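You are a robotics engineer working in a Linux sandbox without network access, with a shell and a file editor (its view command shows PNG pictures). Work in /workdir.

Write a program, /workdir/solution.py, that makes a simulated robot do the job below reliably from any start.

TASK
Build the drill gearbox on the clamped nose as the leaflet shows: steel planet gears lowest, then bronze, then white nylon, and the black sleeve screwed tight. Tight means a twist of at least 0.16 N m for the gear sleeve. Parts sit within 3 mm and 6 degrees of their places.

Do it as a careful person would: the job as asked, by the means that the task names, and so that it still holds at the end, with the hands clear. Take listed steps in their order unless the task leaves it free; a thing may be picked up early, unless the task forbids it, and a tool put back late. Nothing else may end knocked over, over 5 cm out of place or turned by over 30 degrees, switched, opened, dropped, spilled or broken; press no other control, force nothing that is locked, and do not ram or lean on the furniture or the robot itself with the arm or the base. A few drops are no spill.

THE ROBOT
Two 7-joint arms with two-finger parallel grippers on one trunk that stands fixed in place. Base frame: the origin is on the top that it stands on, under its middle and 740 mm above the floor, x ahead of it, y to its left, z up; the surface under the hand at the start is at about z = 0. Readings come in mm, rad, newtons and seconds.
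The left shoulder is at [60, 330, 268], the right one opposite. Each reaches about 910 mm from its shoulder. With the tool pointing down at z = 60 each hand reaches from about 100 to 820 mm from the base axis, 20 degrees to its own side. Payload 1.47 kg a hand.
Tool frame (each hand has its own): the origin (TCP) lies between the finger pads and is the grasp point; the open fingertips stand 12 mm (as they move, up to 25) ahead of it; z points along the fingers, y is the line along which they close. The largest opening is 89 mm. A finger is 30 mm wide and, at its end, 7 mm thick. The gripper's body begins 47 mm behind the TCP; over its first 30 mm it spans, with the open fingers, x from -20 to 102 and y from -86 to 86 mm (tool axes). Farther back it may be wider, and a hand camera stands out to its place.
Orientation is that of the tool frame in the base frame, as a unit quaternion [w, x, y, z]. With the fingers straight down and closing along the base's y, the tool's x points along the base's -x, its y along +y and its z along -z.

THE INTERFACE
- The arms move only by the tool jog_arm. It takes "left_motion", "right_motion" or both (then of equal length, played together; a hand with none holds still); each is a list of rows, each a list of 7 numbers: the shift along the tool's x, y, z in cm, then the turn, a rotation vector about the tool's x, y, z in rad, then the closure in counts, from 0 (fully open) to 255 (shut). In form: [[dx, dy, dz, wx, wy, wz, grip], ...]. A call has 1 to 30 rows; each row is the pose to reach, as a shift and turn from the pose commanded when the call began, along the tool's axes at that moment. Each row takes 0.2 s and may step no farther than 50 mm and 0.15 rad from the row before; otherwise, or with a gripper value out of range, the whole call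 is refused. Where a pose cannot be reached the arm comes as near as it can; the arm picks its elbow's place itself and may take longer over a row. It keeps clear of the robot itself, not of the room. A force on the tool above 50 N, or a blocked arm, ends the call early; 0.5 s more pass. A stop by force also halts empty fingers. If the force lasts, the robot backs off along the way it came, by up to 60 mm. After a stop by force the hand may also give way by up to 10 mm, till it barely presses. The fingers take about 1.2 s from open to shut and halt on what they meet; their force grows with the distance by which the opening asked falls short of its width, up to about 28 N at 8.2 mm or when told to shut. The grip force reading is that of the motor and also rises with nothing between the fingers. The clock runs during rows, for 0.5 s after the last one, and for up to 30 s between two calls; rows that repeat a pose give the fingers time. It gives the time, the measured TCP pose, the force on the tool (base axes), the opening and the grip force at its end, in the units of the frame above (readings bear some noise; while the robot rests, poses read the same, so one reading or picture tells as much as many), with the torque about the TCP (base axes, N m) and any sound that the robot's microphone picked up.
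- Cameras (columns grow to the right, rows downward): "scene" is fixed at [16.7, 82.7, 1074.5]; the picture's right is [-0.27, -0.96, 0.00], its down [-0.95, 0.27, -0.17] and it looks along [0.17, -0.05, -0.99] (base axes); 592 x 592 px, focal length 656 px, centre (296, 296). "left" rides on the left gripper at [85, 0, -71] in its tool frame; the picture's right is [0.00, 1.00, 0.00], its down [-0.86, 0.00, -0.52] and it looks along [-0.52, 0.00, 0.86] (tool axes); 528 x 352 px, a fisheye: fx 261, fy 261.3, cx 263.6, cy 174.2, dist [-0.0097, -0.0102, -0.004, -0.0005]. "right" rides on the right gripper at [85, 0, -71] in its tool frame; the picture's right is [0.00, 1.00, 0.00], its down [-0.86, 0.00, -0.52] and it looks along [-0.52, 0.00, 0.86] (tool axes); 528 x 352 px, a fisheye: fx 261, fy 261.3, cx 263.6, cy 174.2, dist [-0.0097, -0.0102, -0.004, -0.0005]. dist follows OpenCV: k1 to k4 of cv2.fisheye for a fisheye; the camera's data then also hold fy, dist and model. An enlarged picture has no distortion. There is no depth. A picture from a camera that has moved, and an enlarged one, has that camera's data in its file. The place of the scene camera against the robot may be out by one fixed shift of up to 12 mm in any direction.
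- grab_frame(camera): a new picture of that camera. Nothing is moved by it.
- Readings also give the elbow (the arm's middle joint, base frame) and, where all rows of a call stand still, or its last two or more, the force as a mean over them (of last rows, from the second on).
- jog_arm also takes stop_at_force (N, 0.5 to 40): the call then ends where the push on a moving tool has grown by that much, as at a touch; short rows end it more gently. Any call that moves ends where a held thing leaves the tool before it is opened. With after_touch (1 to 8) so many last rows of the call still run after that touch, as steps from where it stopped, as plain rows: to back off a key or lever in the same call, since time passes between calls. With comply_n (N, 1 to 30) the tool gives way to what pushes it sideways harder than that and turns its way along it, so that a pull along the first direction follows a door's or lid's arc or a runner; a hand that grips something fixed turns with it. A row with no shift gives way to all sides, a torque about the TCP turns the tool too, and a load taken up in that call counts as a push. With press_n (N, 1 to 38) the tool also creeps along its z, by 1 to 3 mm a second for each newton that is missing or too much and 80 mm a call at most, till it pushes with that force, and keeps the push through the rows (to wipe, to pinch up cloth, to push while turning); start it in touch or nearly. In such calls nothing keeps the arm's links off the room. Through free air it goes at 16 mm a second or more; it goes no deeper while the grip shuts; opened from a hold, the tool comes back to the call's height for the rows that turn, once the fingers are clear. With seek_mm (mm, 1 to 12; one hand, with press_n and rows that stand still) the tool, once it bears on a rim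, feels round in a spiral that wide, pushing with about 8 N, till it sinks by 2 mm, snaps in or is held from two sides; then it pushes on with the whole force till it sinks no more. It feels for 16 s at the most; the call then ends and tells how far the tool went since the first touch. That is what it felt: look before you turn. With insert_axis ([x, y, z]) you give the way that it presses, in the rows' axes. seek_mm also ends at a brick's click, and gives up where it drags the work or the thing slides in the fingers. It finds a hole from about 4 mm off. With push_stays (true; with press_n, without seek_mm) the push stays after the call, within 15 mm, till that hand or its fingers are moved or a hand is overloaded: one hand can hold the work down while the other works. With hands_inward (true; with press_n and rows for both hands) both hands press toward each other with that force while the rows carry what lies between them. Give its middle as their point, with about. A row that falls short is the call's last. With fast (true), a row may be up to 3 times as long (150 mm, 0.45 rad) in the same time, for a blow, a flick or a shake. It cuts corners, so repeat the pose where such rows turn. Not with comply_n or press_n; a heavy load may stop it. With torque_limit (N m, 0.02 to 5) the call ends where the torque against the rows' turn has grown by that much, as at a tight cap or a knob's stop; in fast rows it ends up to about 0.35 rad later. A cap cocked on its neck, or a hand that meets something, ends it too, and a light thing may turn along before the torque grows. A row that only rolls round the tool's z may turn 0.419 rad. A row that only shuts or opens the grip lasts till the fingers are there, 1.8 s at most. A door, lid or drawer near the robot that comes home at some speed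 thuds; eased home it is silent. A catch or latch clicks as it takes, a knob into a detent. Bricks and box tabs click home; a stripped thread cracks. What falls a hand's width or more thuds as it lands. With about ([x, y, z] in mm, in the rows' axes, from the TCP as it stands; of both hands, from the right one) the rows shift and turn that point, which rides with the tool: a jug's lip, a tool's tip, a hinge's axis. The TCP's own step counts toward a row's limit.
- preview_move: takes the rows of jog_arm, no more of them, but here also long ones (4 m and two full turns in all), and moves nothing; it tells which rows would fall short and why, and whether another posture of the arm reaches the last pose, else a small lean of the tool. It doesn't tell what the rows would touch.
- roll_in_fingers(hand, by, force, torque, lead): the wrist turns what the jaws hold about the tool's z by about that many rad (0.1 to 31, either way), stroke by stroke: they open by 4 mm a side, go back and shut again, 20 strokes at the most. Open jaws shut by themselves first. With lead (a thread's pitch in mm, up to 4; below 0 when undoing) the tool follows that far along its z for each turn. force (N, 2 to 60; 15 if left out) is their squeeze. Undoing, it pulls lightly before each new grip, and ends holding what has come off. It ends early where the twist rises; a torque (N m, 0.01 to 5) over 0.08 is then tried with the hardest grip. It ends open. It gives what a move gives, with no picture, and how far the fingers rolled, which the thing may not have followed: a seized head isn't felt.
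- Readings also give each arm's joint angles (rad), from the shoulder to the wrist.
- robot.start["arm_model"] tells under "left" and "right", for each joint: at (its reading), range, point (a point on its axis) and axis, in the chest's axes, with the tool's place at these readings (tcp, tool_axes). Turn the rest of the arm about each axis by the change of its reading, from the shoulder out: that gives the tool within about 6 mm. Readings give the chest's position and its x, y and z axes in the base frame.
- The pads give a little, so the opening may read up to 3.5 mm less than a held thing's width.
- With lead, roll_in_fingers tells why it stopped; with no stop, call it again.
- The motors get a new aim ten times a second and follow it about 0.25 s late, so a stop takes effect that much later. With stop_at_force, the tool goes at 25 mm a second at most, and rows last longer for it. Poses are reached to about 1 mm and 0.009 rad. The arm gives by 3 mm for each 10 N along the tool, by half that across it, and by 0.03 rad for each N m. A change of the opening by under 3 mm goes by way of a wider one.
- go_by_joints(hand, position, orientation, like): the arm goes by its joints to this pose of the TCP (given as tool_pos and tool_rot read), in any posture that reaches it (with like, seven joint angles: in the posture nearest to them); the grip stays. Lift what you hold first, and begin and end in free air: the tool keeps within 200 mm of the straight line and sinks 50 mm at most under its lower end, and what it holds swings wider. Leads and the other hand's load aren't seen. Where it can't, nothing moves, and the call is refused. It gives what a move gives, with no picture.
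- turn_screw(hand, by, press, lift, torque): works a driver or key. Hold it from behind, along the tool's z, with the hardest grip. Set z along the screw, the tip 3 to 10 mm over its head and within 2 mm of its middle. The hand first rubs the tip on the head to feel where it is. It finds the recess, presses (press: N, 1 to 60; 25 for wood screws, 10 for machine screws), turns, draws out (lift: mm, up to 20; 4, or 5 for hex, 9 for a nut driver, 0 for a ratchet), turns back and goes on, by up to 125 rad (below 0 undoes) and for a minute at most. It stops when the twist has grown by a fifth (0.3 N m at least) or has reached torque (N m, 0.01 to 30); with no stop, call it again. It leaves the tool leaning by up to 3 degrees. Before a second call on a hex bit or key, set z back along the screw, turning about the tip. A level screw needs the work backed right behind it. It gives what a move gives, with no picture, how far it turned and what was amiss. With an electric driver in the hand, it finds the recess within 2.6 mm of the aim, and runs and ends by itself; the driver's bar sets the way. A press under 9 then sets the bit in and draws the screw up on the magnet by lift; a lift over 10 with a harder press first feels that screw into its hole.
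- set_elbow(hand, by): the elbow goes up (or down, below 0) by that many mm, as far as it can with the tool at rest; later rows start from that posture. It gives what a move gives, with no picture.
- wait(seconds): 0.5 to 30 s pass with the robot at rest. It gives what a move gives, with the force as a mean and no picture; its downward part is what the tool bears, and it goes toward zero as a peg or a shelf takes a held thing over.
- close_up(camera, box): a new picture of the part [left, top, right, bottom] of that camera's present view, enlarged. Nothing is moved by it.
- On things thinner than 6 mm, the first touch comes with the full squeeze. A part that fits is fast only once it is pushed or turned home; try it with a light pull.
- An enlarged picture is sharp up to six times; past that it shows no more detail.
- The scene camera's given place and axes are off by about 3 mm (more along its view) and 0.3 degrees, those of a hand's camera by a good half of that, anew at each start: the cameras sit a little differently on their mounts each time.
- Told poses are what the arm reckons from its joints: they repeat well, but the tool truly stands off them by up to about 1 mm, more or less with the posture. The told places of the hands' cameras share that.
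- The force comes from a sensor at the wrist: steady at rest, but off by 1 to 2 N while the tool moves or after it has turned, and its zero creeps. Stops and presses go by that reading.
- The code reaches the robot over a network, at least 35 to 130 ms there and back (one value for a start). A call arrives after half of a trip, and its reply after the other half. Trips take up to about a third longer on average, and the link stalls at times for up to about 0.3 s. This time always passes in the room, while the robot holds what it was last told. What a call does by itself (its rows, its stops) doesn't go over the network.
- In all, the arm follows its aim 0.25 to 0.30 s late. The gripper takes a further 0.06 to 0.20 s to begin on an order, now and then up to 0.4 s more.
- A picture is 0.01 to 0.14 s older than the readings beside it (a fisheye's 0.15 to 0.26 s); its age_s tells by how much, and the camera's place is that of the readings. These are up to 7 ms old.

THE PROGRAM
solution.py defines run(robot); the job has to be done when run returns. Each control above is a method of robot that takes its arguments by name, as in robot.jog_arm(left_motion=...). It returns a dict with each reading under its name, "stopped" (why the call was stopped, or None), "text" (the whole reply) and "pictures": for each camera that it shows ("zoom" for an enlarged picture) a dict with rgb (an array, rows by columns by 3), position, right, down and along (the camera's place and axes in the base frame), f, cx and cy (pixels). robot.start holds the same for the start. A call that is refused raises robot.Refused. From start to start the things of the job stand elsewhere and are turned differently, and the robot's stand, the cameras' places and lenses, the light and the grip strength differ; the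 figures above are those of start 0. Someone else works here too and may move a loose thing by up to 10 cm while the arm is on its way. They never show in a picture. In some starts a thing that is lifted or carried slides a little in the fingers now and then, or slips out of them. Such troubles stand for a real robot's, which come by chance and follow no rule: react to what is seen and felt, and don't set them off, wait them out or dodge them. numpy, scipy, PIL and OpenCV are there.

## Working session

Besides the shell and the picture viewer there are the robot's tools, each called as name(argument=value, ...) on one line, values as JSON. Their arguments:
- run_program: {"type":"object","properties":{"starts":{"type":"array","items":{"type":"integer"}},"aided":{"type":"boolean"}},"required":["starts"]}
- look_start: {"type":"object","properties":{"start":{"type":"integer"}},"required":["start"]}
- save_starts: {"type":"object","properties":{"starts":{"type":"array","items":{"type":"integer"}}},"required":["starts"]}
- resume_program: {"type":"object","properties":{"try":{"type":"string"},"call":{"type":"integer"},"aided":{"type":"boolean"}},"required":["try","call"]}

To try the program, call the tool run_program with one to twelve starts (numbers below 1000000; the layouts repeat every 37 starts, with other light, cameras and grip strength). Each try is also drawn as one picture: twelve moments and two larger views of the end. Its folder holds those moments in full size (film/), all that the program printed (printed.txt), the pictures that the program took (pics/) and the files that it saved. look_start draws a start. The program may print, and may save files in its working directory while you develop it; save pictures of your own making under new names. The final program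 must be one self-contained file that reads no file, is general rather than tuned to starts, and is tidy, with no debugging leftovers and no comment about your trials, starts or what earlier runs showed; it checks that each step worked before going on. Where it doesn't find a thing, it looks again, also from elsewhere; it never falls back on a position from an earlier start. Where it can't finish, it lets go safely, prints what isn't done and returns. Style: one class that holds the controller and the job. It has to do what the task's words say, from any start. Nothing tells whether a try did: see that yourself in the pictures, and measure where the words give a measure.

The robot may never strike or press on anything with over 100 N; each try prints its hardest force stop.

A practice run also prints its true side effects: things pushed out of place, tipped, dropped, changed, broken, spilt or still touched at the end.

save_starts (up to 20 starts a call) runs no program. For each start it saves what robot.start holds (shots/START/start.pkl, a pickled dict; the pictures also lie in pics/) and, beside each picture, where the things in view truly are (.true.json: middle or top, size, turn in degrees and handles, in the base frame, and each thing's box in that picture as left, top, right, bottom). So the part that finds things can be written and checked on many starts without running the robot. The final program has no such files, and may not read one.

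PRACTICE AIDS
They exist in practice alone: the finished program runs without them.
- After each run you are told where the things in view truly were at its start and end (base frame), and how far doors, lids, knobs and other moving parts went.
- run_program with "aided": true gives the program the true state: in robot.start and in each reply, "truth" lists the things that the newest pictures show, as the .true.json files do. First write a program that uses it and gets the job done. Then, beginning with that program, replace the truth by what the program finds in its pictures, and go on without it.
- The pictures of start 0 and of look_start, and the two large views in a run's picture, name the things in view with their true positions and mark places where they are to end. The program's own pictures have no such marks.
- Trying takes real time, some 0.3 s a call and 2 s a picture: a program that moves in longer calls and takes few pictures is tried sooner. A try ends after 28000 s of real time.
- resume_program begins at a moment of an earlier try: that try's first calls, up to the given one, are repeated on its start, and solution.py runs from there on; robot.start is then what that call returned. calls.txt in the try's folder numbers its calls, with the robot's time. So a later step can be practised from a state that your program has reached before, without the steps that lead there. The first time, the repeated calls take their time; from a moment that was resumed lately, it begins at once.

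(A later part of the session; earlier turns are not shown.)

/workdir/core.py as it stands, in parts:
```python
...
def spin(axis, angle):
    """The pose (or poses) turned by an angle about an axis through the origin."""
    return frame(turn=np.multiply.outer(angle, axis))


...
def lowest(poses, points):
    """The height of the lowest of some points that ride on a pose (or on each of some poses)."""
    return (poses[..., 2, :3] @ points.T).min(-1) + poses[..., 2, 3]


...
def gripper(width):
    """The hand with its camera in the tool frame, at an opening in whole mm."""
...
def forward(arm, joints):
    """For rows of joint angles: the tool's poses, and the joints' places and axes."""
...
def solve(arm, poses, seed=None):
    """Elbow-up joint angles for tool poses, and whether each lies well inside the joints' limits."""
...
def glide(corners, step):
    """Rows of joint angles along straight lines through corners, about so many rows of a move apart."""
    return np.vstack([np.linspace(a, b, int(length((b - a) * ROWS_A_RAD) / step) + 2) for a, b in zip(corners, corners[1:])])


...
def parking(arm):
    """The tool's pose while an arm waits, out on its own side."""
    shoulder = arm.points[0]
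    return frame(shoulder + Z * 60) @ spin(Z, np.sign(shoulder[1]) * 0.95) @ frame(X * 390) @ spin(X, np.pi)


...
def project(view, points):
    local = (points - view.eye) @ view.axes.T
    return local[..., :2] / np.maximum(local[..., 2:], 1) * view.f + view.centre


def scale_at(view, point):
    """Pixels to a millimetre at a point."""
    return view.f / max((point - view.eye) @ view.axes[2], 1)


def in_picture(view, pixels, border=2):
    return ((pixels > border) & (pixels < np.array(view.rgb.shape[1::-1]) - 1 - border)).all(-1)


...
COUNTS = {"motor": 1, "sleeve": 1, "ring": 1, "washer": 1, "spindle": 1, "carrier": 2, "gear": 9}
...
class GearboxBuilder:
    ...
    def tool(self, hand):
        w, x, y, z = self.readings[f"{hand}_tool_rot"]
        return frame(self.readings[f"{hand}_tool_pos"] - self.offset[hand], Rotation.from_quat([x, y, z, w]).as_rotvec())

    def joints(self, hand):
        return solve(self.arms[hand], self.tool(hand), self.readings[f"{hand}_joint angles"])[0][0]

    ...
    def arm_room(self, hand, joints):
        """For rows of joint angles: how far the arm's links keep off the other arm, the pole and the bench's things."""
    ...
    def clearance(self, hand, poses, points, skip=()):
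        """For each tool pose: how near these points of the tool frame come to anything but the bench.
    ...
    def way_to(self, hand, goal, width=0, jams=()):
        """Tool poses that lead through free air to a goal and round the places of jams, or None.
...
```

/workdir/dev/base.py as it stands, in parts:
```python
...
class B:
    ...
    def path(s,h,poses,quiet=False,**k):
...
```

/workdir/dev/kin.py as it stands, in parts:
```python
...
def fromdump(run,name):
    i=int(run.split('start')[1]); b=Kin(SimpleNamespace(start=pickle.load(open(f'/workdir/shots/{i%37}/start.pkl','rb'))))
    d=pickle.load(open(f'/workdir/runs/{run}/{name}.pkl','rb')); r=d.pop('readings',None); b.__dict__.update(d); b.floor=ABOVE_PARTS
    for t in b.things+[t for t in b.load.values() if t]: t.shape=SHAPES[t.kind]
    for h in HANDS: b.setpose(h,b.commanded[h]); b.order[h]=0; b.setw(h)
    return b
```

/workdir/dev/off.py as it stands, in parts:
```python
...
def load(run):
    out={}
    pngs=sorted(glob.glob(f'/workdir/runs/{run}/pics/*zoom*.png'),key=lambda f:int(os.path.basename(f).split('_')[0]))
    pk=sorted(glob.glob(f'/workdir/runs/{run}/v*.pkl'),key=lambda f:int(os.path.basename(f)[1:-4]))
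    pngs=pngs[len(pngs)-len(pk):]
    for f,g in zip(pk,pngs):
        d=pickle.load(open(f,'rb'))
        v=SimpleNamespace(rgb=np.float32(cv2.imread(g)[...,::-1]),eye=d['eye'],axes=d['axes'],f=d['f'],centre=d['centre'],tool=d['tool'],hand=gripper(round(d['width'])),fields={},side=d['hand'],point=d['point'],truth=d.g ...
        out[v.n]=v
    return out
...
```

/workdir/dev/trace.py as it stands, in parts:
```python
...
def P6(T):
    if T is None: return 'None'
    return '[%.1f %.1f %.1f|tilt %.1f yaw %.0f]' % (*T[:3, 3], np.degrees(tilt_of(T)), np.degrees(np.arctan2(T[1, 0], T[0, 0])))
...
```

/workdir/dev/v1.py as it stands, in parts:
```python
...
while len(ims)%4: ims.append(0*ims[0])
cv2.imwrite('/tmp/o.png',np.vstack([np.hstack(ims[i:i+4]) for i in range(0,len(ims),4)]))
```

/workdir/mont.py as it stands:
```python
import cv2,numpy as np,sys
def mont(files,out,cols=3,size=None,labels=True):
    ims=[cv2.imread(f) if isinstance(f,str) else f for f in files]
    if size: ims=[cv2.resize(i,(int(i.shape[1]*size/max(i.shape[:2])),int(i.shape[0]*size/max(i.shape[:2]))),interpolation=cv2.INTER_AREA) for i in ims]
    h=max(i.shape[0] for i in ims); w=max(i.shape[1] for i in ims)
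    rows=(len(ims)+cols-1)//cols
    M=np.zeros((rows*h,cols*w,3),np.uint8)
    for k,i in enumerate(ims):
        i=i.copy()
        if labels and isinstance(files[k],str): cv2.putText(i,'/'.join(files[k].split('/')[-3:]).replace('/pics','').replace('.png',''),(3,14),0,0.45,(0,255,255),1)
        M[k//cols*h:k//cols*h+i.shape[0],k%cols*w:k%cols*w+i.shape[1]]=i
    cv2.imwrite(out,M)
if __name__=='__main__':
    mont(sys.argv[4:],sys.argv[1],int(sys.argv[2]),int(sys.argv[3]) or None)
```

```bash
cd /workdir && grep -n -E "FOUND|MISSING|SETBACK|plan |STEP|GONE" runs/043_start4/log.txt | cut -c1-170 | head -50; tail -30 runs/043_start4/log.txt | cut -c1-260
```

```text
69:FOUND block [317.7 -119.5 0.0|tilt 0.0 yaw -0] 0.38
70:FOUND sleeve [325.3 295.2 0.2|tilt 0.3 yaw 3] 0.93 0.85 93
71:FOUND motor [348.7 147.6 0.0|tilt 0.1 yaw 1] 0.89 0.85 81
72:FOUND washer [316.2 -120.1 26.6|tilt 0.6 yaw -0] 1.00 0.85 69
73:FOUND gear [274.7 -21.3 0.1|tilt 0.5 yaw 1] 0.95 0.85 69
74:FOUND gear [408.6 98.6 0.1|tilt 0.4 yaw 5] 0.93 0.85 81
75:FOUND gear [292.2 124.2 0.0|tilt 0.3 yaw 7] 0.93 0.85 84
76:FOUND gear [326.3 63.6 0.0|tilt 0.0 yaw 15] 0.91 0.85 81
77:FOUND gear [303.3 200.1 0.0|tilt 0.3 yaw 5] 0.91 0.85 87
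78:FOUND gear [189.8 117.3 0.0|tilt 0.2 yaw 9] 0.91 0.85 84
79:FOUND gear [410.2 27.3 0.1|tilt 0.8 yaw 6] 0.90 0.85 72
80:FOUND gear [239.1 -59.7 0.1|tilt 0.6 yaw 7] 0.90 0.85 69
81:FOUND spindle [163.5 -241.5 0.1|tilt 1.4 yaw 109] 0.84 0.77 57
82:FOUND ring [233.6 295.2 0.1|tilt 0.2 yaw -1] 0.80 0.77 90
83:FOUND carrier [253.6 -193.0 15.0|tilt 31.1 yaw 126] 0.85 0.77 60
84:FOUND carrier [129.9 -28.4 0.3|tilt 3.5 yaw 69] 0.79 0.77 75
85:MISSING ['gear'] total 146 mount [ 2.4   1.07 -1.76] [ 1.87 -0.71 -1.43] offset [ 0.29 -0.32  0.  ]
125:FOUND gear [112.1 31.9 0.1|tilt 0.5 yaw 6] 0.88 0.85 142
126:MISSING [] total 271 mount [ 2.4   1.07 -1.76] [ 1.87 -0.71 -1.43] offset [ 0.29 -0.32  0.  ]
128:STEP ('spindle', None) 
129:plan spindle [163.5 -241.5 0.1|tilt 1.4 yaw 109] 2.9s ('left', 'cost 1.04', '[178.4 -234.3 56.7|tilt 15.7 yaw 30]', 47.0)
130:SETBACK there is no free way for the hand
131:plan spindle [163.5 -241.5 0.1|tilt 1.4 yaw 109] 2.8s ('left', 'cost 1.19', '[172.6 -246.8 57.8|tilt 31.4 yaw -30]', 47.0)
132:SETBACK there is no free way for the hand
133:plan spindle [163.5 -241.5 0.1|tilt 1.4 yaw 109] 2.7s ('left', 'cost 1.21', '[173.5 -244.6 57.8|tilt 31.3 yaw -15]', 47.0)
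134:SETBACK there is no free way for the hand
135:plan spindle [163.5 -241.5 0.1|tilt 1.4 yaw 109] 3.4s ('left', 'cost 1.23', '[173.8 -242.3 57.8|tilt 31.2 yaw 0]', 47.0)
136:SETBACK there is no free way for the hand
137:plan spindle [163.5 -241.5 0.1|tilt 1.4 yaw 109] 3.4s ('left', 'cost 1.24', '[179.9 -238.2 56.6|tilt 15.9 yaw 15]', 47.0)
138:SETBACK there is no free way for the hand
139:plan spindle [163.5 -241.5 0.1|tilt 1.4 yaw 109] 4.1s ('left', 'cost 1.25', '[173.5 -239.9 57.8|tilt 30.9 yaw 16]', 47.0)
140:SETBACK there is no free way for the hand
141:plan spindle [163.5 -241.5 0.1|tilt 1.4 yaw 109] 3.3s ('left', 'cost 1.26', '[172.6 -237.7 57.9|tilt 30.6 yaw 31]', 47.0)
142:SETBACK there is no free way for the hand
143:plan spindle [163.5 -241.5 0.1|tilt 1.4 yaw 109] 4.7s ('left', 'cost 1.26', '[171.1 -235.8 57.9|tilt 30.3 yaw 46]', 47.0)
144:SETBACK there is no free way for the hand
145:plan spindle [163.5 -241.5 0.1|tilt 1.4 yaw 109] 4.5s ('left', 'cost 1.27', '[167.0 -233.4 58.0|tilt 29.6 yaw 76]', 47.0)
146:SETBACK there is no free way for the hand
147:plan spindle [163.5 -241.5 0.1|tilt 1.4 yaw 109] 6.4s ('left', 'cost 1.25', '[166.7 -238.9 61.0|tilt 30.0 yaw 61]', 47.0)
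148:SETBACK there is no free way for the hand
149:plan spindle [163.5 -241.5 0.1|tilt 1.4 yaw 109] 9.5s ('right', 'cost 1.34', '[178.4 -234.3 56.7|tilt 15.7 yaw 30]', 47.0)
150:SETBACK there is no free way for the hand
151:plan spindle [163.5 -241.5 0.1|tilt 1.4 yaw 109] 5.8s ('right', 'cost 1.36', '[175.8 -231.1 56.7|tilt 15.3 yaw 45]', 47.0)
152:SETBACK there is no free way for the hand
  #144 jog_ l n7 0.8s [-124.6 87.9 338.3|tilt 10.3 yaw 135] F [-0.2, 0.6, 0.8] Tz 0.03 w 88.8 0.0 q3 0.65 q6 1.52 
FOUND gear [112.1 31.9 0.1|tilt 0.5 yaw 6] 0.88 0.85 142
MISSING [] total 271 mount [ 2.4   1.07 -1.76] [ 1.87 -0.71 -1.43] offset [ 0.29 -0.32  0.  ]
DUMP s00 145
STEP ('spindle', None) 
plan spindle [163.5 -241.5 0.1|tilt 1.4 yaw 109] 2.9s ('left', 'cost 1.04', '[178.4 -234.3 56.7|tilt 15.7 yaw 30]', 47.0)
SETBACK there is no free way for the hand
plan spindle [163.5 -241.5 0.1|tilt 1.4 yaw 109] 2.8s ('left', 'cost 1.19', '[172.6 -246.8 57.8|tilt 31.4 yaw -30]', 47.0)
SETBACK there is no free way for the hand
plan spindle [163.5 -241.5 0.1|tilt 1.4 yaw 109] 2.7s ('left', 'cost 1.21', '[173.5 -244.6 57.8|tilt 31.3 yaw -15]', 47.0)
SETBACK there is no free way for the hand
plan spindle [163.5 -241.5 0.1|tilt 1.4 yaw 109] 3.4s ('left', 'cost 1.23', '[173.8 -242.3 57.8|tilt 31.2 yaw 0]', 47.0)
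SETBACK there is no free way for the hand
plan spindle [163.5 -241.5 0.1|tilt 1.4 yaw 109] 3.4s ('left', 'cost 1.24', '[179.9 -238.2 56.6|tilt 15.9 yaw 15]', 47.0)
SETBACK there is no free way for the hand
plan spindle [163.5 -241.5 0.1|tilt 1.4 yaw 109] 4.1s ('left', 'cost 1.25', '[173.5 -239.9 57.8|tilt 30.9 yaw 16]', 47.0)
SETBACK there is no free way for the hand
plan spindle [163.5 -241.5 0.1|tilt 1.4 yaw 109] 3.3s ('left', 'cost 1.26', '[172.6 -237.7 57.9|tilt 30.6 yaw 31]', 47.0)
SETBACK there is no free way for the hand
plan spindle [163.5 -241.5 0.1|tilt 1.4 yaw 109] 4.7s ('left', 'cost 1.26', '[171.1 -235.8 57.9|tilt 30.3 yaw 46]', 47.0)
SETBACK there is no free way for the hand
plan spindle [163.5 -241.5 0.1|tilt 1.4 yaw 109] 4.5s ('left', 'cost 1.27', '[167.0 -233.4 58.0|tilt 29.6 yaw 76]', 47.0)
SETBACK there is no free way for the hand
plan spindle [163.5 -241.5 0.1|tilt 1.4 yaw 109] 6.4s ('left', 'cost 1.25', '[166.7 -238.9 61.0|tilt 30.0 yaw 61]', 47.0)
SETBACK there is no free way for the hand
plan spindle [163.5 -241.5 0.1|tilt 1.4 yaw 109] 9.5s ('right', 'cost 1.34', '[178.4 -234.3 56.7|tilt 15.7 yaw 30]', 47.0)
SETBACK there is no free way for the hand
plan spindle [163.5 -241.5 0.1|tilt 1.4 yaw 109] 5.8s ('right', 'cost 1.36', '[175.8 -231.1 56.7|tilt 15.3 yaw 45]', 47.0)
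SETBACK there is no free way for the hand
took 234 total 505 clock 271 {'preview_move': 22, 'jog_arm': 92, 'close_up': 28}
```

```bash
cd /workdir && grep -v '^  #' runs/043_start5/log.txt | grep -E "FOUND|MISSING|SETBACK|STEP|GONE|CONFIRM|NOT SEATED" | cut -c1-260 | head -90
```

```text
FOUND block [295.9 -193.2 0.0|tilt 0.0 yaw -10] 0.41
FOUND sleeve [29.7 110.6 0.2|tilt 0.3 yaw -1] 0.93 0.85 86
FOUND motor [345.5 -22.3 0.0|tilt 0.2 yaw -3] 0.90 0.85 77
FOUND washer [295.2 -193.0 26.6|tilt 0.5 yaw -0] 1.00 0.85 59
FOUND ring [193.1 196.0 0.1|tilt 0.1 yaw -0] 0.86 0.85 89
FOUND carrier [387.8 -280.2 12.0|tilt 0.2 yaw 82] 0.91 0.85 62
FOUND carrier [111.6 -65.2 0.0|tilt 0.3 yaw 90] 0.89 0.85 80
FOUND gear [267.0 104.2 0.0|tilt 0.2 yaw 2] 0.93 0.85 74
FOUND gear [178.2 106.0 0.0|tilt 0.3 yaw 2] 0.92 0.85 74
FOUND gear [293.8 -19.3 0.1|tilt 0.5 yaw 8] 0.92 0.85 68
FOUND gear [290.9 164.8 0.1|tilt 0.5 yaw 8] 0.91 0.85 89
FOUND gear [110.7 37.7 0.1|tilt 0.4 yaw 17] 0.91 0.85 74
FOUND gear [322.5 -89.6 0.1|tilt 0.6 yaw 10] 0.91 0.85 68
FOUND gear [213.6 77.9 0.1|tilt 0.4 yaw -2] 0.90 0.85 74
FOUND gear [306.2 276.9 0.0|tilt 0.4 yaw 9] 0.88 0.85 92
FOUND spindle [161.2 36.7 0.1|tilt 0.8 yaw 83] 0.85 0.77 74
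FOUND gear [124.9 -83.6 0.0|tilt 0.3 yaw 9] 0.77 0.77 80
MISSING [] total 130 mount [-1.69  0.12  0.75] [-1.28 -0.76 -1.  ] offset [-0.8   0.78  0.  ]
STEP ('spindle', None) 
STEP ('gear', 'steel') [[0.15, 0.38], [-0.6, -1.53], [0.32, 0.76], [-0.39, 0.42], [-0.57, -1.42], [-0.44, 0.54], [-0.6, -1.15], [-0.33, 0.44], [0.26, 0.43]]
SETBACK the gear isn't where it was
MISSING ['gear'] total 185 mount [-1.69  0.12  0.75] [-1.28 -0.76 -1.  ] offset [-0.8   0.78  0.  ]
CONFIRM gear [399.0 -315.8 6.4|tilt 86.5 yaw -122] 0.65 164
FOUND gear [386.3 -314.8 18.7|tilt 89.7 yaw 176] 0.66 0.65 185
MISSING [] total 249 mount [-1.69  0.12  0.75] [-1.28 -0.76 -1.  ] offset [-0.8   0.78  0.  ]
STEP ('gear', 'steel') 
STEP ('gear', 'steel') 
STEP ('carrier', None) 
STEP ('gear', 'bronze') 
STEP ('gear', 'bronze') 
STEP ('gear', 'bronze') 
STEP ('carrier', None) 
STEP ('gear', 'nylon') 
SETBACK the gear isn't where it was
MISSING ['gear'] total 598 mount [-1.69  0.12  0.75] [-1.28 -0.76 -1.  ] offset [-0.8   0.78  0.  ]
CONFIRM gear [364.2 -251.0 31.5|tilt 92.2 yaw -38] 0.51 455
MISSING ['gear'] total 653 mount [-1.69  0.12  0.75] [-1.28 -0.76 -1.  ] offset [-0.8   0.78  0.  ]
STEP ('gear', 'nylon') 
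MISSING ['gear'] total 708 mount [-1.69  0.12  0.75] [-1.28 -0.76 -1.  ] offset [-0.8   0.78  0.  ]
MISSING ['gear'] total 762 mount [-1.69  0.12  0.75] [-1.28 -0.76 -1.  ] offset [-0.8   0.78  0.  ]
STEP ('gear', 'nylon') 
MISSING ['gear'] total 836 mount [-1.69  0.12  0.75] [-1.28 -0.76 -1.  ] offset [-0.8   0.78  0.  ]
MISSING ['gear'] total 884 mount [-1.69  0.12  0.75] [-1.28 -0.76 -1.  ] offset [-0.8   0.78  0.  ]
SETBACK no gear is to be found
MISSING ['gear'] total 905 mount [-1.69  0.12  0.75] [-1.28 -0.76 -1.  ] offset [-0.8   0.78  0.  ]
CONFIRM gear [235.1 -192.6 18.6|tilt 84.8 yaw -136] 0.69 734
CONFIRM gear [213.2 -260.2 30.5|tilt 82.4 yaw -92] 0.53 743
MISSING ['gear'] total 968 mount [-1.69  0.12  0.75] [-1.28 -0.76 -1.  ] offset [-0.8   0.78  0.  ]
SETBACK no gear is to be found
MISSING ['gear'] total 991 mount [-1.69  0.12  0.75] [-1.28 -0.76 -1.  ] offset [-0.8   0.78  0.  ]
CONFIRM gear [224.0 -70.1 10.0|tilt 90.1 yaw 91] 0.59 832
FOUND gear [242.1 -64.2 7.3|tilt 92.9 yaw -170] 0.66 0.65 849
MISSING [] total 1058 mount [-1.69  0.12  0.75] [-1.28 -0.76 -1.  ] offset [-0.8   0.78  0.  ]
MISSING ['gear'] total 1067 mount [-1.69  0.12  0.75] [-1.28 -0.76 -1.  ] offset [-0.8   0.78  0.  ]
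SETBACK the gear can't be reached
MISSING ['gear'] total 1089 mount [-1.69  0.12  0.75] [-1.28 -0.76 -1.  ] offset [-0.8   0.78  0.  ]
MISSING ['gear'] total 1138 mount [-1.69  0.12  0.75] [-1.28 -0.76 -1.  ] offset [-0.8   0.78  0.  ]
SETBACK no gear is to be found
MISSING ['gear'] total 1155 mount [-1.69  0.12  0.75] [-1.28 -0.76 -1.  ] offset [-0.8   0.78  0.  ]
MISSING ['gear'] total 1208 mount [-1.69  0.12  0.75] [-1.28 -0.76 -1.  ] offset [-0.8   0.78  0.  ]
SETBACK no gear is to be found
CONFIRM gear [226.9 -192.5 19.7|tilt 96.0 yaw 129] 0.68 1021
MISSING ['gear'] total 1226 mount [-1.69  0.12  0.75] [-1.28 -0.76 -1.  ] offset [-0.8   0.78  0.  ]
MISSING ['gear'] total 1270 mount [-1.69  0.12  0.75] [-1.28 -0.76 -1.  ] offset [-0.8   0.78  0.  ]
SETBACK no gear is to be found
MISSING ['gear'] total 1294 mount [-1.69  0.12  0.75] [-1.28 -0.76 -1.  ] offset [-0.8   0.78  0.  ]
MISSING ['gear'] total 1346 mount [-1.69  0.12  0.75] [-1.28 -0.76 -1.  ] offset [-0.8   0.78  0.  ]
SETBACK no gear is to be found
MISSING ['gear'] total 1371 mount [-1.69  0.12  0.75] [-1.28 -0.76 -1.  ] offset [-0.8   0.78  0.  ]
CONFIRM gear [234.4 -197.0 18.5|tilt 84.4 yaw -104] 0.70 1221
MISSING ['gear'] total 1420 mount [-1.69  0.12  0.75] [-1.28 -0.76 -1.  ] offset [-0.8   0.78  0.  ]
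SETBACK no gear is to be found
MISSING ['gear'] total 1439 mount [-1.69  0.12  0.75] [-1.28 -0.76 -1.  ] offset [-0.8   0.78  0.  ]
MISSING ['gear'] total 1491 mount [-1.69  0.12  0.75] [-1.28 -0.76 -1.  ] offset [-0.8   0.78  0.  ]
SETBACK no gear is to be found
MISSING ['gear'] total 1506 mount [-1.69  0.12  0.75] [-1.28 -0.76 -1.  ] offset [-0.8   0.78  0.  ]
MISSING ['gear'] total 1554 mount [-1.69  0.12  0.75] [-1.28 -0.76 -1.  ] offset [-0.8   0.78  0.  ]
SETBACK no gear is to be found
MISSING ['gear'] total 1586 mount [-1.69  0.12  0.75] [-1.28 -0.76 -1.  ] offset [-0.8   0.78  0.  ]
CONFIRM gear [208.9 -258.0 31.0|tilt 93.1 yaw -134] 0.51 1447
MISSING ['gear'] total 1643 mount [-1.69  0.12  0.75] [-1.28 -0.76 -1.  ] offset [-0.8   0.78  0.  ]
SETBACK no gear is to be found
MISSING ['gear'] total 1668 mount [-1.69  0.12  0.75] [-1.28 -0.76 -1.  ] offset [-0.8   0.78  0.  ]
CONFIRM gear [226.2 -193.1 19.5|tilt 95.7 yaw 170] 0.67 1531
CONFIRM gear [225.8 -72.7 10.4|tilt 91.0 yaw 97] 0.60 1543
MISSING ['gear'] total 1725 mount [-1.69  0.12  0.75] [-1.28 -0.76 -1.  ] offset [-0.8   0.78  0.  ]
SETBACK no gear is to be found
```

```bash
cd /workdir && ls runs/043_start5/film | head -20; grep -v '^  #' runs/043_start5/log.txt | sed -n 18,62p | cut -c1-200; grep -E "VERIFY gear|sight" runs/043_start21/log.txt | grep VERIFY | cut -c1-150
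```

```text
00_0s.png
01_56s.png
02_105s.png
03_240s.png
04_372s.png
05_569s.png
06_784s.png
07_979s.png
08_1208s.png
09_1653s.png
10_2037s.png
11_2430s.png
FOUND gear [124.9 -83.6 0.0|tilt 0.3 yaw 9] 0.77 0.77 80
MISSING [] total 130 mount [-1.69  0.12  0.75] [-1.28 -0.76 -1.  ] offset [-0.8   0.78  0.  ]
DUMP s00 92
STEP ('spindle', None) 
plan spindle [161.2 36.7 0.1|tilt 0.8 yaw 83] 1.1s ('left', 'cost 0.39', '[160.9 35.9 60.4|tilt 0.8 yaw -45]', 47.0)
refit spindle [161.2 36.7 0.1|tilt 0.8 yaw 83] -> [160.7 36.2 0.1|tilt 0.2 yaw 83] 0.82
plan spindle [160.7 36.2 0.1|tilt 0.2 yaw 83] 0.7s ('left', 'cost 0.22', '[160.7 36.4 60.4|tilt 0.2 yaw -60]', 47.0)
held spindle [-0.8 -0.1 59.7|tilt 179.7 yaw -143] 0.78
sight nose [220.6 -19.7 0.0|tilt 0.0 yaw -1] 0.87
insert spindle release 6.214285714285714 height 6.52 [-0.8 -0.1 59.7|tilt 179.7 yaw -143]
VERIFY spindle [220.7 -20.4 22.5|tilt 0.3 yaw 75] seat [220.6 -19.7 22.6|tilt 0.0 yaw 0] off 0.58 0.80
took 31 total 161 clock 185 {'preview_move': 12, 'jog_arm': 68, 'close_up': 21}
DUMP s01 113
STEP ('gear', 'steel') [[0.15, 0.38], [-0.6, -1.53], [0.32, 0.76], [-0.39, 0.42], [-0.57, -1.42], [-0.44, 0.54], [-0.6, -1.15], [-0.33, 0.44], [0.26, 0.43]]
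plan gear [110.7 37.7 0.1|tilt 0.4 yaw 17] 0.5s ('left', 'cost 1.00', '[110.4 37.5 29.4|tilt 14.7 yaw 0]', 23.0)
refit gear [110.7 37.7 0.1|tilt 0.4 yaw 17] -> [118.8 46.2 0.2|tilt 0.0 yaw 27] 0.08
SETBACK the gear isn't where it was
MISSING ['gear'] total 185 mount [-1.69  0.12  0.75] [-1.28 -0.76 -1.  ] offset [-0.8   0.78  0.  ]
CONFIRM gear [399.0 -315.8 6.4|tilt 86.5 yaw -122] 0.65 164
FOUND gear [386.3 -314.8 18.7|tilt 89.7 yaw 176] 0.66 0.65 185
MISSING [] total 249 mount [-1.69  0.12  0.75] [-1.28 -0.76 -1.  ] offset [-0.8   0.78  0.  ]
plan gear [322.5 -89.6 0.1|tilt 0.6 yaw 10] 0.1s ('right', 'cost 0.32', '[322.2 -89.6 28.6|tilt 0.6 yaw -60]', 23.0)
refit gear [322.5 -89.6 0.1|tilt 0.6 yaw 10] -> [321.1 -89.6 0.0|tilt 0.0 yaw 10] 0.95
plan gear [321.1 -89.6 0.0|tilt 0.0 yaw 10] 0.2s ('right', 'cost 0.24', '[321.1 -89.7 28.6|tilt 0.0 yaw -60]', 23.0)
held gear [-0.5 0.3 28.6|tilt 179.8 yaw -70] 0.78
sight spindle [220.5 -20.1 22.6|tilt 0.0 yaw 74] 0.86
insert gear release 2.5 height 6.54 [-0.5 0.3 28.6|tilt 179.8 yaw -70]
held gear [-0.8 0.2 28.5|tilt 179.2 yaw -71] 0.79
sight spindle [221.0 -19.8 22.6|tilt 0.0 yaw 74] 0.84
insert gear release 2.5 height 6.99 [-0.8 0.2 28.5|tilt 179.2 yaw -71]
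held gear [-1.1 0.3 28.4|tilt 179.1 yaw -71] 0.81
sight spindle [220.7 -19.5 22.7|tilt 0.1 yaw 74] 0.86
insert gear release 2.5 height 7.09 [-1.1 0.3 28.4|tilt 179.1 yaw -71]
held gear [-1.1 0.4 28.3|tilt 179.2 yaw -71] 0.80
sight spindle [220.7 -19.2 22.6|tilt 0.1 yaw 74] 0.85
insert gear release 2.5 height 6.98 [-1.1 0.4 28.3|tilt 179.2 yaw -71]
held gear [-1.1 0.5 28.2|tilt 176.7 yaw -73] 0.76
sight spindle [220.8 -19.4 22.6|tilt 0.1 yaw 74] 0.86
insert gear release 2.5 height 2.58 [-1.1 0.5 28.2|tilt 176.7 yaw -73]
sight spindle [220.2 -20.0 22.6|tilt 0.1 yaw 74] 0.84
VERIFY gear [207.2 -23.3 67.0|tilt 0.2 yaw -1] seat [207.3 -23.2 67.0|tilt 0.0 yaw 0] off 0.11 0.96
took 125 total 285 clock 338 {'preview_move': 22, 'jog_arm': 132, 'close_up': 40}
DUMP s02 220
STEP ('gear', 'steel') 
plan gear [213.6 77.9 0.1|tilt 0.4 yaw -2] 4.6s ('right', 'cost 0.50', '[207.7 79.3 28.6|tilt 0.4 yaw -15]', 23.0)
VERIFY gear [203.7 -29.3 67.0|tilt 0.3 yaw -0] seat [208.5 -27.0 67.0|tilt 0.0 yaw 0] off 5.30 0.19
VERIFY gear [208.8 -27.3 67.0|tilt 0.2 yaw 7] seat [208.7 -27.2 67.0|tilt 0.0 yaw 0] off 0.14 0.91
VERIFY gear [232.0 -28.0 67.0|tilt 0.2 yaw 11] seat [231.8 -27.7 67.0|tilt 0.0 yaw 0] off 0.30 0.96
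VERIFY gear [220.5 -7.6 67.0|tilt 0.2 yaw 5] seat [220.4 -7.8 67.0|tilt 0.0 yaw 0] off 0.23 0.89
VERIFY gear [232.0 -27.7 79.9|tilt 0.2 yaw 6] seat [231.8 -27.5 79.9|tilt 0.0 yaw 0] off 0.22 0.95
VERIFY gear [208.7 -27.3 79.9|tilt 0.1 yaw -1] seat [208.8 -27.3 79.9|tilt 0.0 yaw 0] off 0.10 0.94
VERIFY gear [220.9 -7.5 79.9|tilt 0.0 yaw 6] seat [220.8 -7.6 79.9|tilt 0.0 yaw 0] off 0.11 0.96
VERIFY gear [208.4 -24.2 92.8|tilt 0.0 yaw 3] seat [208.5 -24.2 92.8|tilt 0.0 yaw 0] off 0.16 0.97
VERIFY gear [231.0 -30.1 92.8|tilt 0.3 yaw -1] seat [230.9 -29.8 92.8|tilt 0.0 yaw 0] off 0.25 0.95
VERIFY gear [224.9 -7.6 92.8|tilt 0.1 yaw 5] seat [224.8 -8.0 92.8|tilt 0.0 yaw 0] off 0.42 0.93
```

View /workdir/runs/043_start5/film.png

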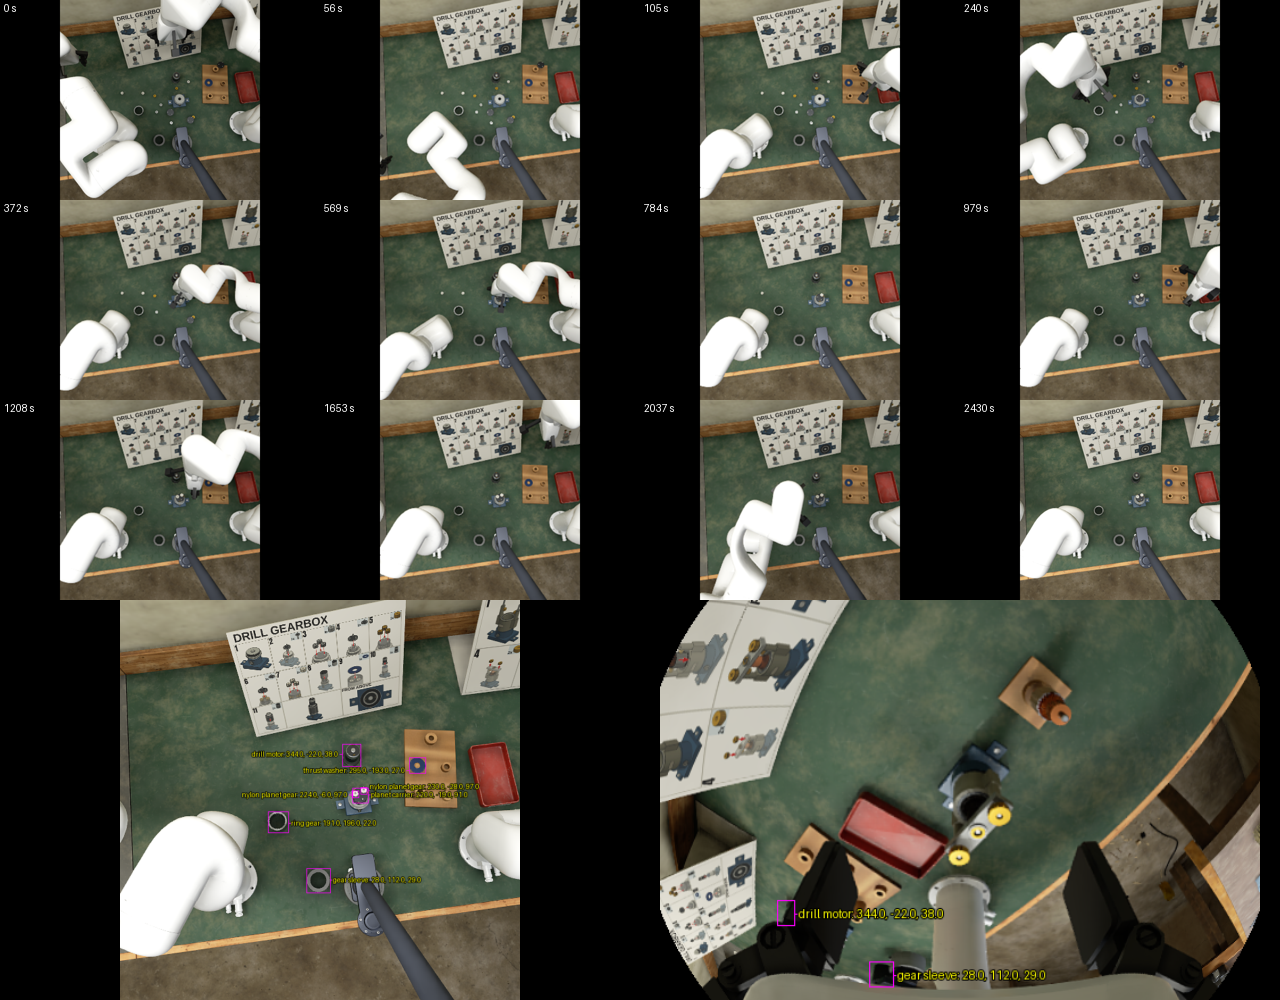

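```bash
cd /workdir && cat dev/off.py dev/v1.py; cat > dev/w1.py <<'EOF'
from off import *
import sys,glob
run=sys.argv[1]; p=np.array(eval(sys.argv[2]),float); R=float(sys.argv[3]); lo=int(sys.argv[4]) if len(sys.argv)>4 else 0
out=[]
for f in sorted(glob.glob(f'/workdir/runs/{run}/v*.pkl'),key=lambda f:int(f.split('/v')[-1][:-4])):
    n=int(f.split('/v')[-1][:-4])
    if n<lo: continue
    d=pickle.load(open(f,'rb')); v=SimpleNamespace(**d); v.rgb=np.zeros((528,528,3))
    px=project(v,p)
    if (p-v.eye)@v.axes[2]>50 and in_picture(v,px,20): out.append((scale_at(v,p),n,v.eye.round()))
out.sort(key=lambda t:-t[0]); 
ims=[]
for s,n,e in out[:12]:
    v=load(run,n); px=project(v,p); h=R*s
    M=np.array([[160/h,0,160-px[0]*160/h],[0,160/h,160-px[1]*160/h]])
    im=cv2.warpAffine(v.rgb,M,(320,320),flags=cv2.INTER_CUBIC); cv2.putText(im,f'{n} {e}',(3,14),0,.45,(255,255,0),1); cv2.circle(im,(160,160),2,(255,0,0),-1); ims.append(im)
while len(ims)%4: ims.append(np.zeros((320,320,3),np.float32))
cv2.imwrite('/tmp/o.png',np.vstack([np.hstack(ims[i:i+4]) for i in range(0,len(ims),4)])[...,::-1])
EOF
./py w1.py 043_start5 "(41,24,5)" 80 115
```

```text
import sys,glob,pickle,json,time,os
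sys.path.insert(0,'/workdir')
from core import *
import core
from mont import mont
np.set_printoptions(precision=2,suppress=True,linewidth=200)
def load(run):
    out={}
    pngs=sorted(glob.glob(f'/workdir/runs/{run}/pics/*zoom*.png'),key=lambda f:int(os.path.basename(f).split('_')[0]))
    pk=sorted(glob.glob(f'/workdir/runs/{run}/v*.pkl'),key=lambda f:int(os.path.basename(f)[1:-4]))
    pngs=pngs[len(pngs)-len(pk):]
    for f,g in zip(pk,pngs):
        d=pickle.load(open(f,'rb'))
        v=SimpleNamespace(rgb=np.float32(cv2.imread(g)[...,::-1]),eye=d['eye'],axes=d['axes'],f=d['f'],centre=d['centre'],tool=d['tool'],hand=gripper(round(d['width'])),fields={},side=d['hand'],point=d['point'],truth=d.get('truth'),n=int(os.path.basename(f)[1:-4]),png=g,width=d['width'],links=d.get('links'))
        out[v.n]=v
    return out
def show(v,items,s=1.0,gamma=1.0,text=None,spacing=1.0):
    im=np.uint8(255*(v.rgb[...,::-1]/255)**gamma); im=cv2.resize(im,None,fx=s,fy=s,interpolation=cv2.INTER_CUBIC)
    for it in items:
        shape,pose=it[:2]; col=it[2] if len(it)>2 else (0,0,255)
        pts,_=outline(v,shape,pose,spacing,[(v.hand,v.tool)])
        for p in (project(v,pts)+.5)*s:
            if 0<=p[0]<im.shape[1] and 0<=p[1]<im.shape[0]: im[int(p[1]):int(p[1])+1+(s>1),int(p[0]):int(p[0])+1+(s>1)]=col
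    cv2.putText(im,str(getattr(v,'n',''))+' '+(text or ''),(3,14),0,.5,(0,255,255),1)
    return im
def P6(T): return '[%.2f %.2f %.2f|tilt %.1f yaw %.1f]'%(*T[:3,3],np.degrees(tilt_of(T)),np.degrees(np.arctan2(T[1,0],T[0,0])))
def LOG(*a): print(*a)
core.LOG=LOG; core.P6=P6
def builder(i):
    return GearboxBuilder(SimpleNamespace(start=pickle.load(open(f'/workdir/shots/{i%37}/start.pkl','rb'))))
from off import *
V=load(sys.argv[1]); ns=[n for n in V if int(sys.argv[2])<=n<=int(sys.argv[3])]
print(ns)
ims=[cv2.resize(show(V[n],[]),(400,400)) for n in ns[:12]]
while len(ims)%4: ims.append(0*ims[0])
cv2.imwrite('/tmp/o.png',np.vstack([np.hstack(ims[i:i+4]) for i in range(0,len(ims),4)]))Traceback (most recent call last):
  File "/workdir/dev/w1.py", line 14, in <module>
    v=load(run,n); px=project(v,p); h=R*s
TypeError: load() takes 1 positional argument but 2 were given
```

```bash
cd /workdir && cat >> dev/off.py <<'EOF'
def load1(run,n):
    pngs=sorted(glob.glob(f'/workdir/runs/{run}/pics/*zoom*.png'),key=lambda f:int(os.path.basename(f).split('_')[0]))
    pk=sorted(glob.glob(f'/workdir/runs/{run}/v*.pkl'),key=lambda f:int(os.path.basename(f)[1:-4]))
    pngs=pngs[len(pngs)-len(pk):] if len(pngs)>=len(pk) else pngs
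    for f,g in zip(pk,pngs):
        if int(os.path.basename(f)[1:-4])==n:
            d=pickle.load(open(f,'rb'))
            return SimpleNamespace(rgb=np.float32(cv2.imread(g)[...,::-1]),eye=d['eye'],axes=d['axes'],f=d['f'],centre=d['centre'],tool=d['tool'],hand=gripper(round(d['width'])),fields={},side=d['hand'],point=d['point'],n=n,png=g,width=d['width'],links=d.get('links'))
EOF
sed -i 's/v=load(run,n)/v=load1(run,n)/' dev/w1.py; ls runs/043_start5/pics | wc -l; ls runs/043_start5/v*.pkl | wc -l; ./py w1.py 043_start5 "(41,24,5)" 80 115
```

```text
832
413[ WARN:0@0.403] global loadsave.cpp:1063 imwrite_ Unsupported depth image for selected encoder is fallbacked to CV_8U.
```

View /tmp/o.png

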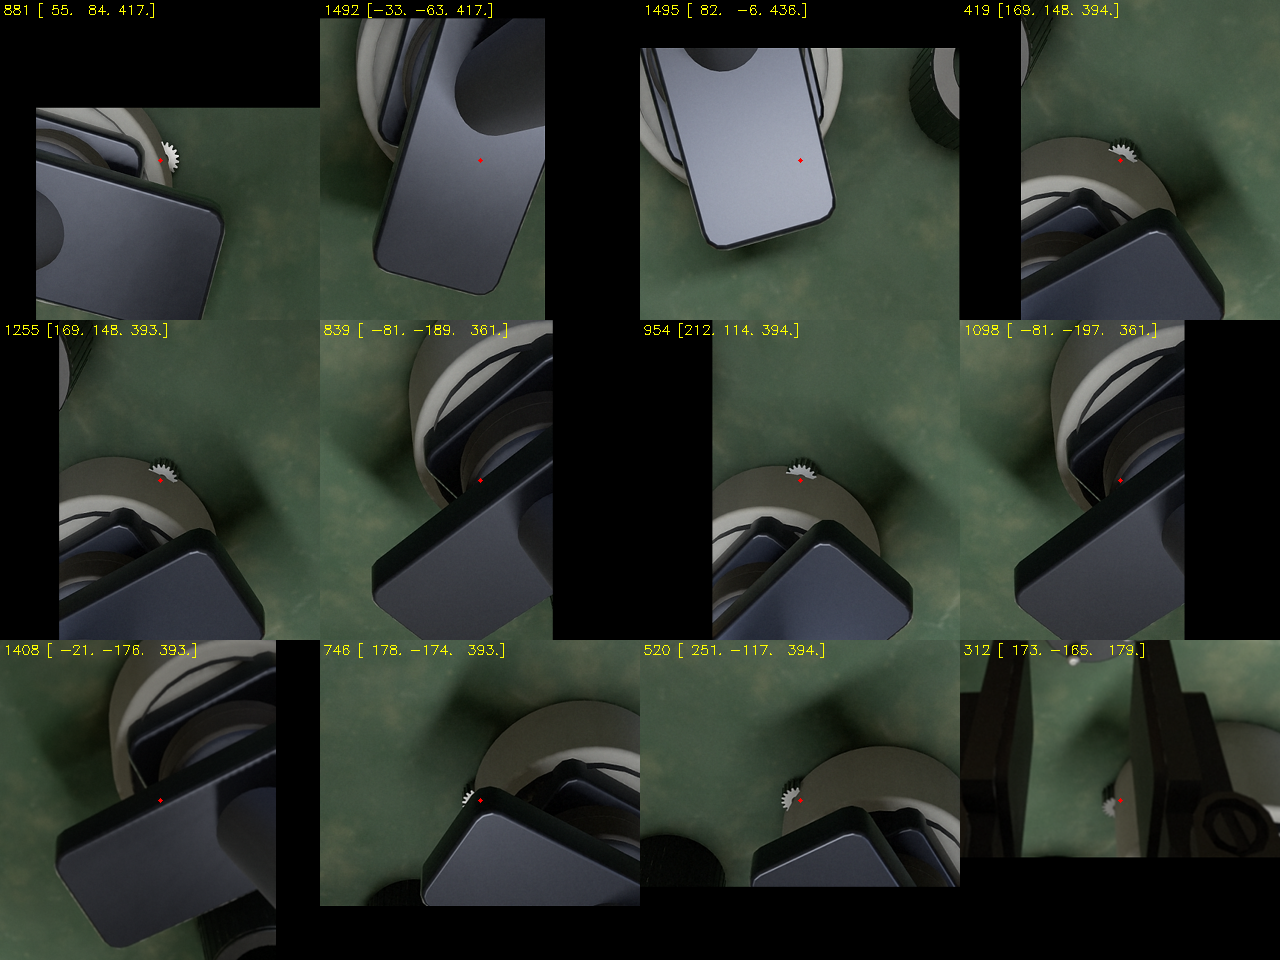

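```bash
cd /workdir && grep -n "^  #1[34]" runs/043_start4/log.txt | cut -c1-200 | tail -12; cat > dev/w2.py <<'EOF'
from kin import *
b=fromdump('043_start4','s00')
d=pickle.load(open('/workdir/runs/043_start4/s00.pkl','rb')); r=d['readings']; b.readings={**b.readings,**r}
print(r['left_joint angles'], b.joints('left'), b.working)
arm=b.arms['left']; print(solve(arm,b.tool('left')))
q=b.joints('left')
print('clear',b.clearance('left',b.tool('left'),gripper(89).coarse),'arm',b.arm_room('left',q[None]))
t=time.time(); w=b.way_to('left',parking(arm)); print(w and len(w),time.time()-t)
EOF
./py w2.py
```

```text
113:  #130 prev r n4 0.1s [323.5 -116.2 338.4|tilt 10.3 yaw 135] F [0.9, -0.6, -1.1] Tz -0.03 w 88.8 0.0 q3 0.08 q6 1.43 ['ok']
114:  #131 jog_ r n7 0.8s [203.6 -43.7 338.7|tilt 10.3 yaw 135] F [1.0, -0.7, -1.3] Tz -0.02 w 88.8 0.1 q3 0.32 q6 1.51 
115:  #133 prev r n4 0.1s [203.6 -43.7 338.7|tilt 10.3 yaw 135] F [1.0, -0.7, -1.3] Tz -0.02 w 88.8 0.1 q3 0.32 q6 1.51 ['ok']
116:  #134 jog_ r n7 0.8s [324.6 -23.9 338.9|tilt 10.1 yaw 135] F [1.3, -0.9, -1.1] Tz -0.03 w 88.8 0.0 q3 0.21 q6 1.43 
117:  #136 prev r n29 0.2s [324.6 -23.9 338.9|tilt 10.1 yaw 135] F [1.3, -0.9, -1.1] Tz -0.03 w 88.8 0.0 q3 0.21 q6 1.43 ['ok']
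118:  #137 jog_ r n30 2.9s [286.9 -646.6 328.4|tilt 0.1 yaw -55] F [2.7, -1.0, -2.8] Tz -0.06 w 88.8 0.0 q3 -0.51 q6 1.40 
119:  #138 jog_ r n2 0.6s [287.0 -646.5 328.5|tilt 0.1 yaw -55] F [2.6, -1.1, -2.9] Tz -0.06 w 88.8 0.1 q3 -0.51 q6 1.40 
120:  #139 prev l n22 0.4s [287.2 647.3 327.4|tilt 0.2 yaw 55] F [0.1, -2.4, -0.4] Tz -0.04 w 88.8 0.0 q3 -0.29 q6 1.39 ['ok']
121:  #140 jog_ l n30 2.8s [203.0 94.9 355.3|tilt 11.8 yaw -143] F [0.2, -0.7, 0.1] Tz 0.02 w 88.8 0.1 q3 0.31 q6 1.48 
122:  #141 jog_ l n17 1.5s [-21.6 102.9 321.3|tilt 19.0 yaw 135] F [-0.2, 0.7, 0.6] Tz 0.02 w 88.8 0.0 q3 0.48 q6 1.44 
123:  #143 prev l n4 0.1s [-21.6 102.9 321.3|tilt 19.0 yaw 135] F [-0.2, 0.7, 0.6] Tz 0.02 w 88.8 0.0 q3 0.48 q6 1.44 ['ok']
124:  #144 jog_ l n7 0.8s [-124.6 87.9 338.3|tilt 10.3 yaw 135] F [-0.2, 0.6, 0.8] Tz 0.03 w 88.8 0.0 q3 0.65 q6 1.52 
[1.337, -0.857, 0.654, 2.265, 0.325, 1.52, -2.101] [ 1.34 -0.86  0.65  2.27  0.32  1.52 -2.1 ] {'left'}
(array([[ 2.36, -0.6 ,  0.  ,  2.28, -0.18,  1.47, -1.55]]), array([ True]))
clear [25.55] arm [47.76]
None 10.736572980880737
```

```bash
cd /workdir && cat >> dev/w2.py <<'EOF'
goal=parking(arm); ends=np.array([b.tool('left'),goal]); postures=np.array([q,solve(arm,goal)[0][0]])
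pts=gripper(89).coarse
print(b.sides, b.floor, b.clearance('left',ends,pts), b.arm_room('left',postures), lowest(ends,pts))
G=glide(postures,2); P=forward(arm,G)[0]
for g,p in zip(G,P): print(P6(p@spin(X,np.pi)), b.clearance('left',p,pts), b.arm_room('left',g[None]))
print([(t.kind,P6(t.pose)) for t in b.things if t.kind not in COUNTS])
EOF
./py w2.py | tail -22
```

```text
clear [25.55] arm [47.76]
None 10.927246332168579
[np.float64(-431.5378441068421), np.float64(485.2243888585861)] 80 [25.55 60.  ] [ 47.76 209.14] [323.45 315.6 ]
[-124.59 87.92 338.30|tilt 10.3 yaw 135.0] [25.55] [47.76]
[-78.91 56.33 344.57|tilt 9.4 yaw 151.2] [-22.3] [0.75]
[-27.39 32.93 350.02|tilt 8.6 yaw 167.3] [-25.61] [-7.13]
[28.49 18.88 354.61|tilt 7.8 yaw -176.5] [-21.59] [34.33]
[86.98 15.03 358.32|tilt 7.1 yaw -160.3] [20.84] [89.75]
[146.21 21.93 361.13|tilt 6.5 yaw -144.1] [60.] [143.16]
[204.15 39.75 363.03|tilt 6.0 yaw -127.8] [60.] [184.15]
[258.76 68.27 364.02|tilt 5.5 yaw -111.5] [60.] [215.13]
[308.02 106.90 364.09|tilt 5.0 yaw -95.1] [60.] [232.67]
[350.02 154.65 363.25|tilt 4.6 yaw -78.7] [60.] [233.21]
[383.04 210.14 361.53|tilt 4.1 yaw -62.1] [60.] [234.56]
[405.63 271.70 358.95|tilt 3.7 yaw -45.5] [60.] [236.67]
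[416.65 337.34 355.55|tilt 3.2 yaw -28.9] [60.] [223.86]
[415.34 404.89 351.37|tilt 2.7 yaw -12.3] [60.] [212.69]
[401.37 472.01 346.45|tilt 2.1 yaw 4.4] [60.] [205.66]
[374.85 536.33 340.85|tilt 1.5 yaw 21.1] [60.] [202.93]
[336.34 595.48 334.63|tilt 0.8 yaw 37.7] [60.] [204.26]
[286.85 647.23 327.87|tilt 0.0 yaw 54.4] [60.] [209.14]
[('leaflet', '[472.00 0.00 0.00|tilt 35.0 yaw 4.3]'), ('leaflet', '[480.00 -492.00 0.00|tilt 35.0 yaw -1.4]'), ('tray', '[244.00 -344.00 0.00|tilt 0.0 yaw -2.6]'), ('nose', '[219.80 30.58 0.00|tilt 0.0 yaw 0.0]'), ('clamp', '[219.80 30.58 0.00|tilt 0.0 yaw 0.0]'), ('block', '[317.66 -119.53 0.00|tilt 0.0 yaw -0.1]')]
```

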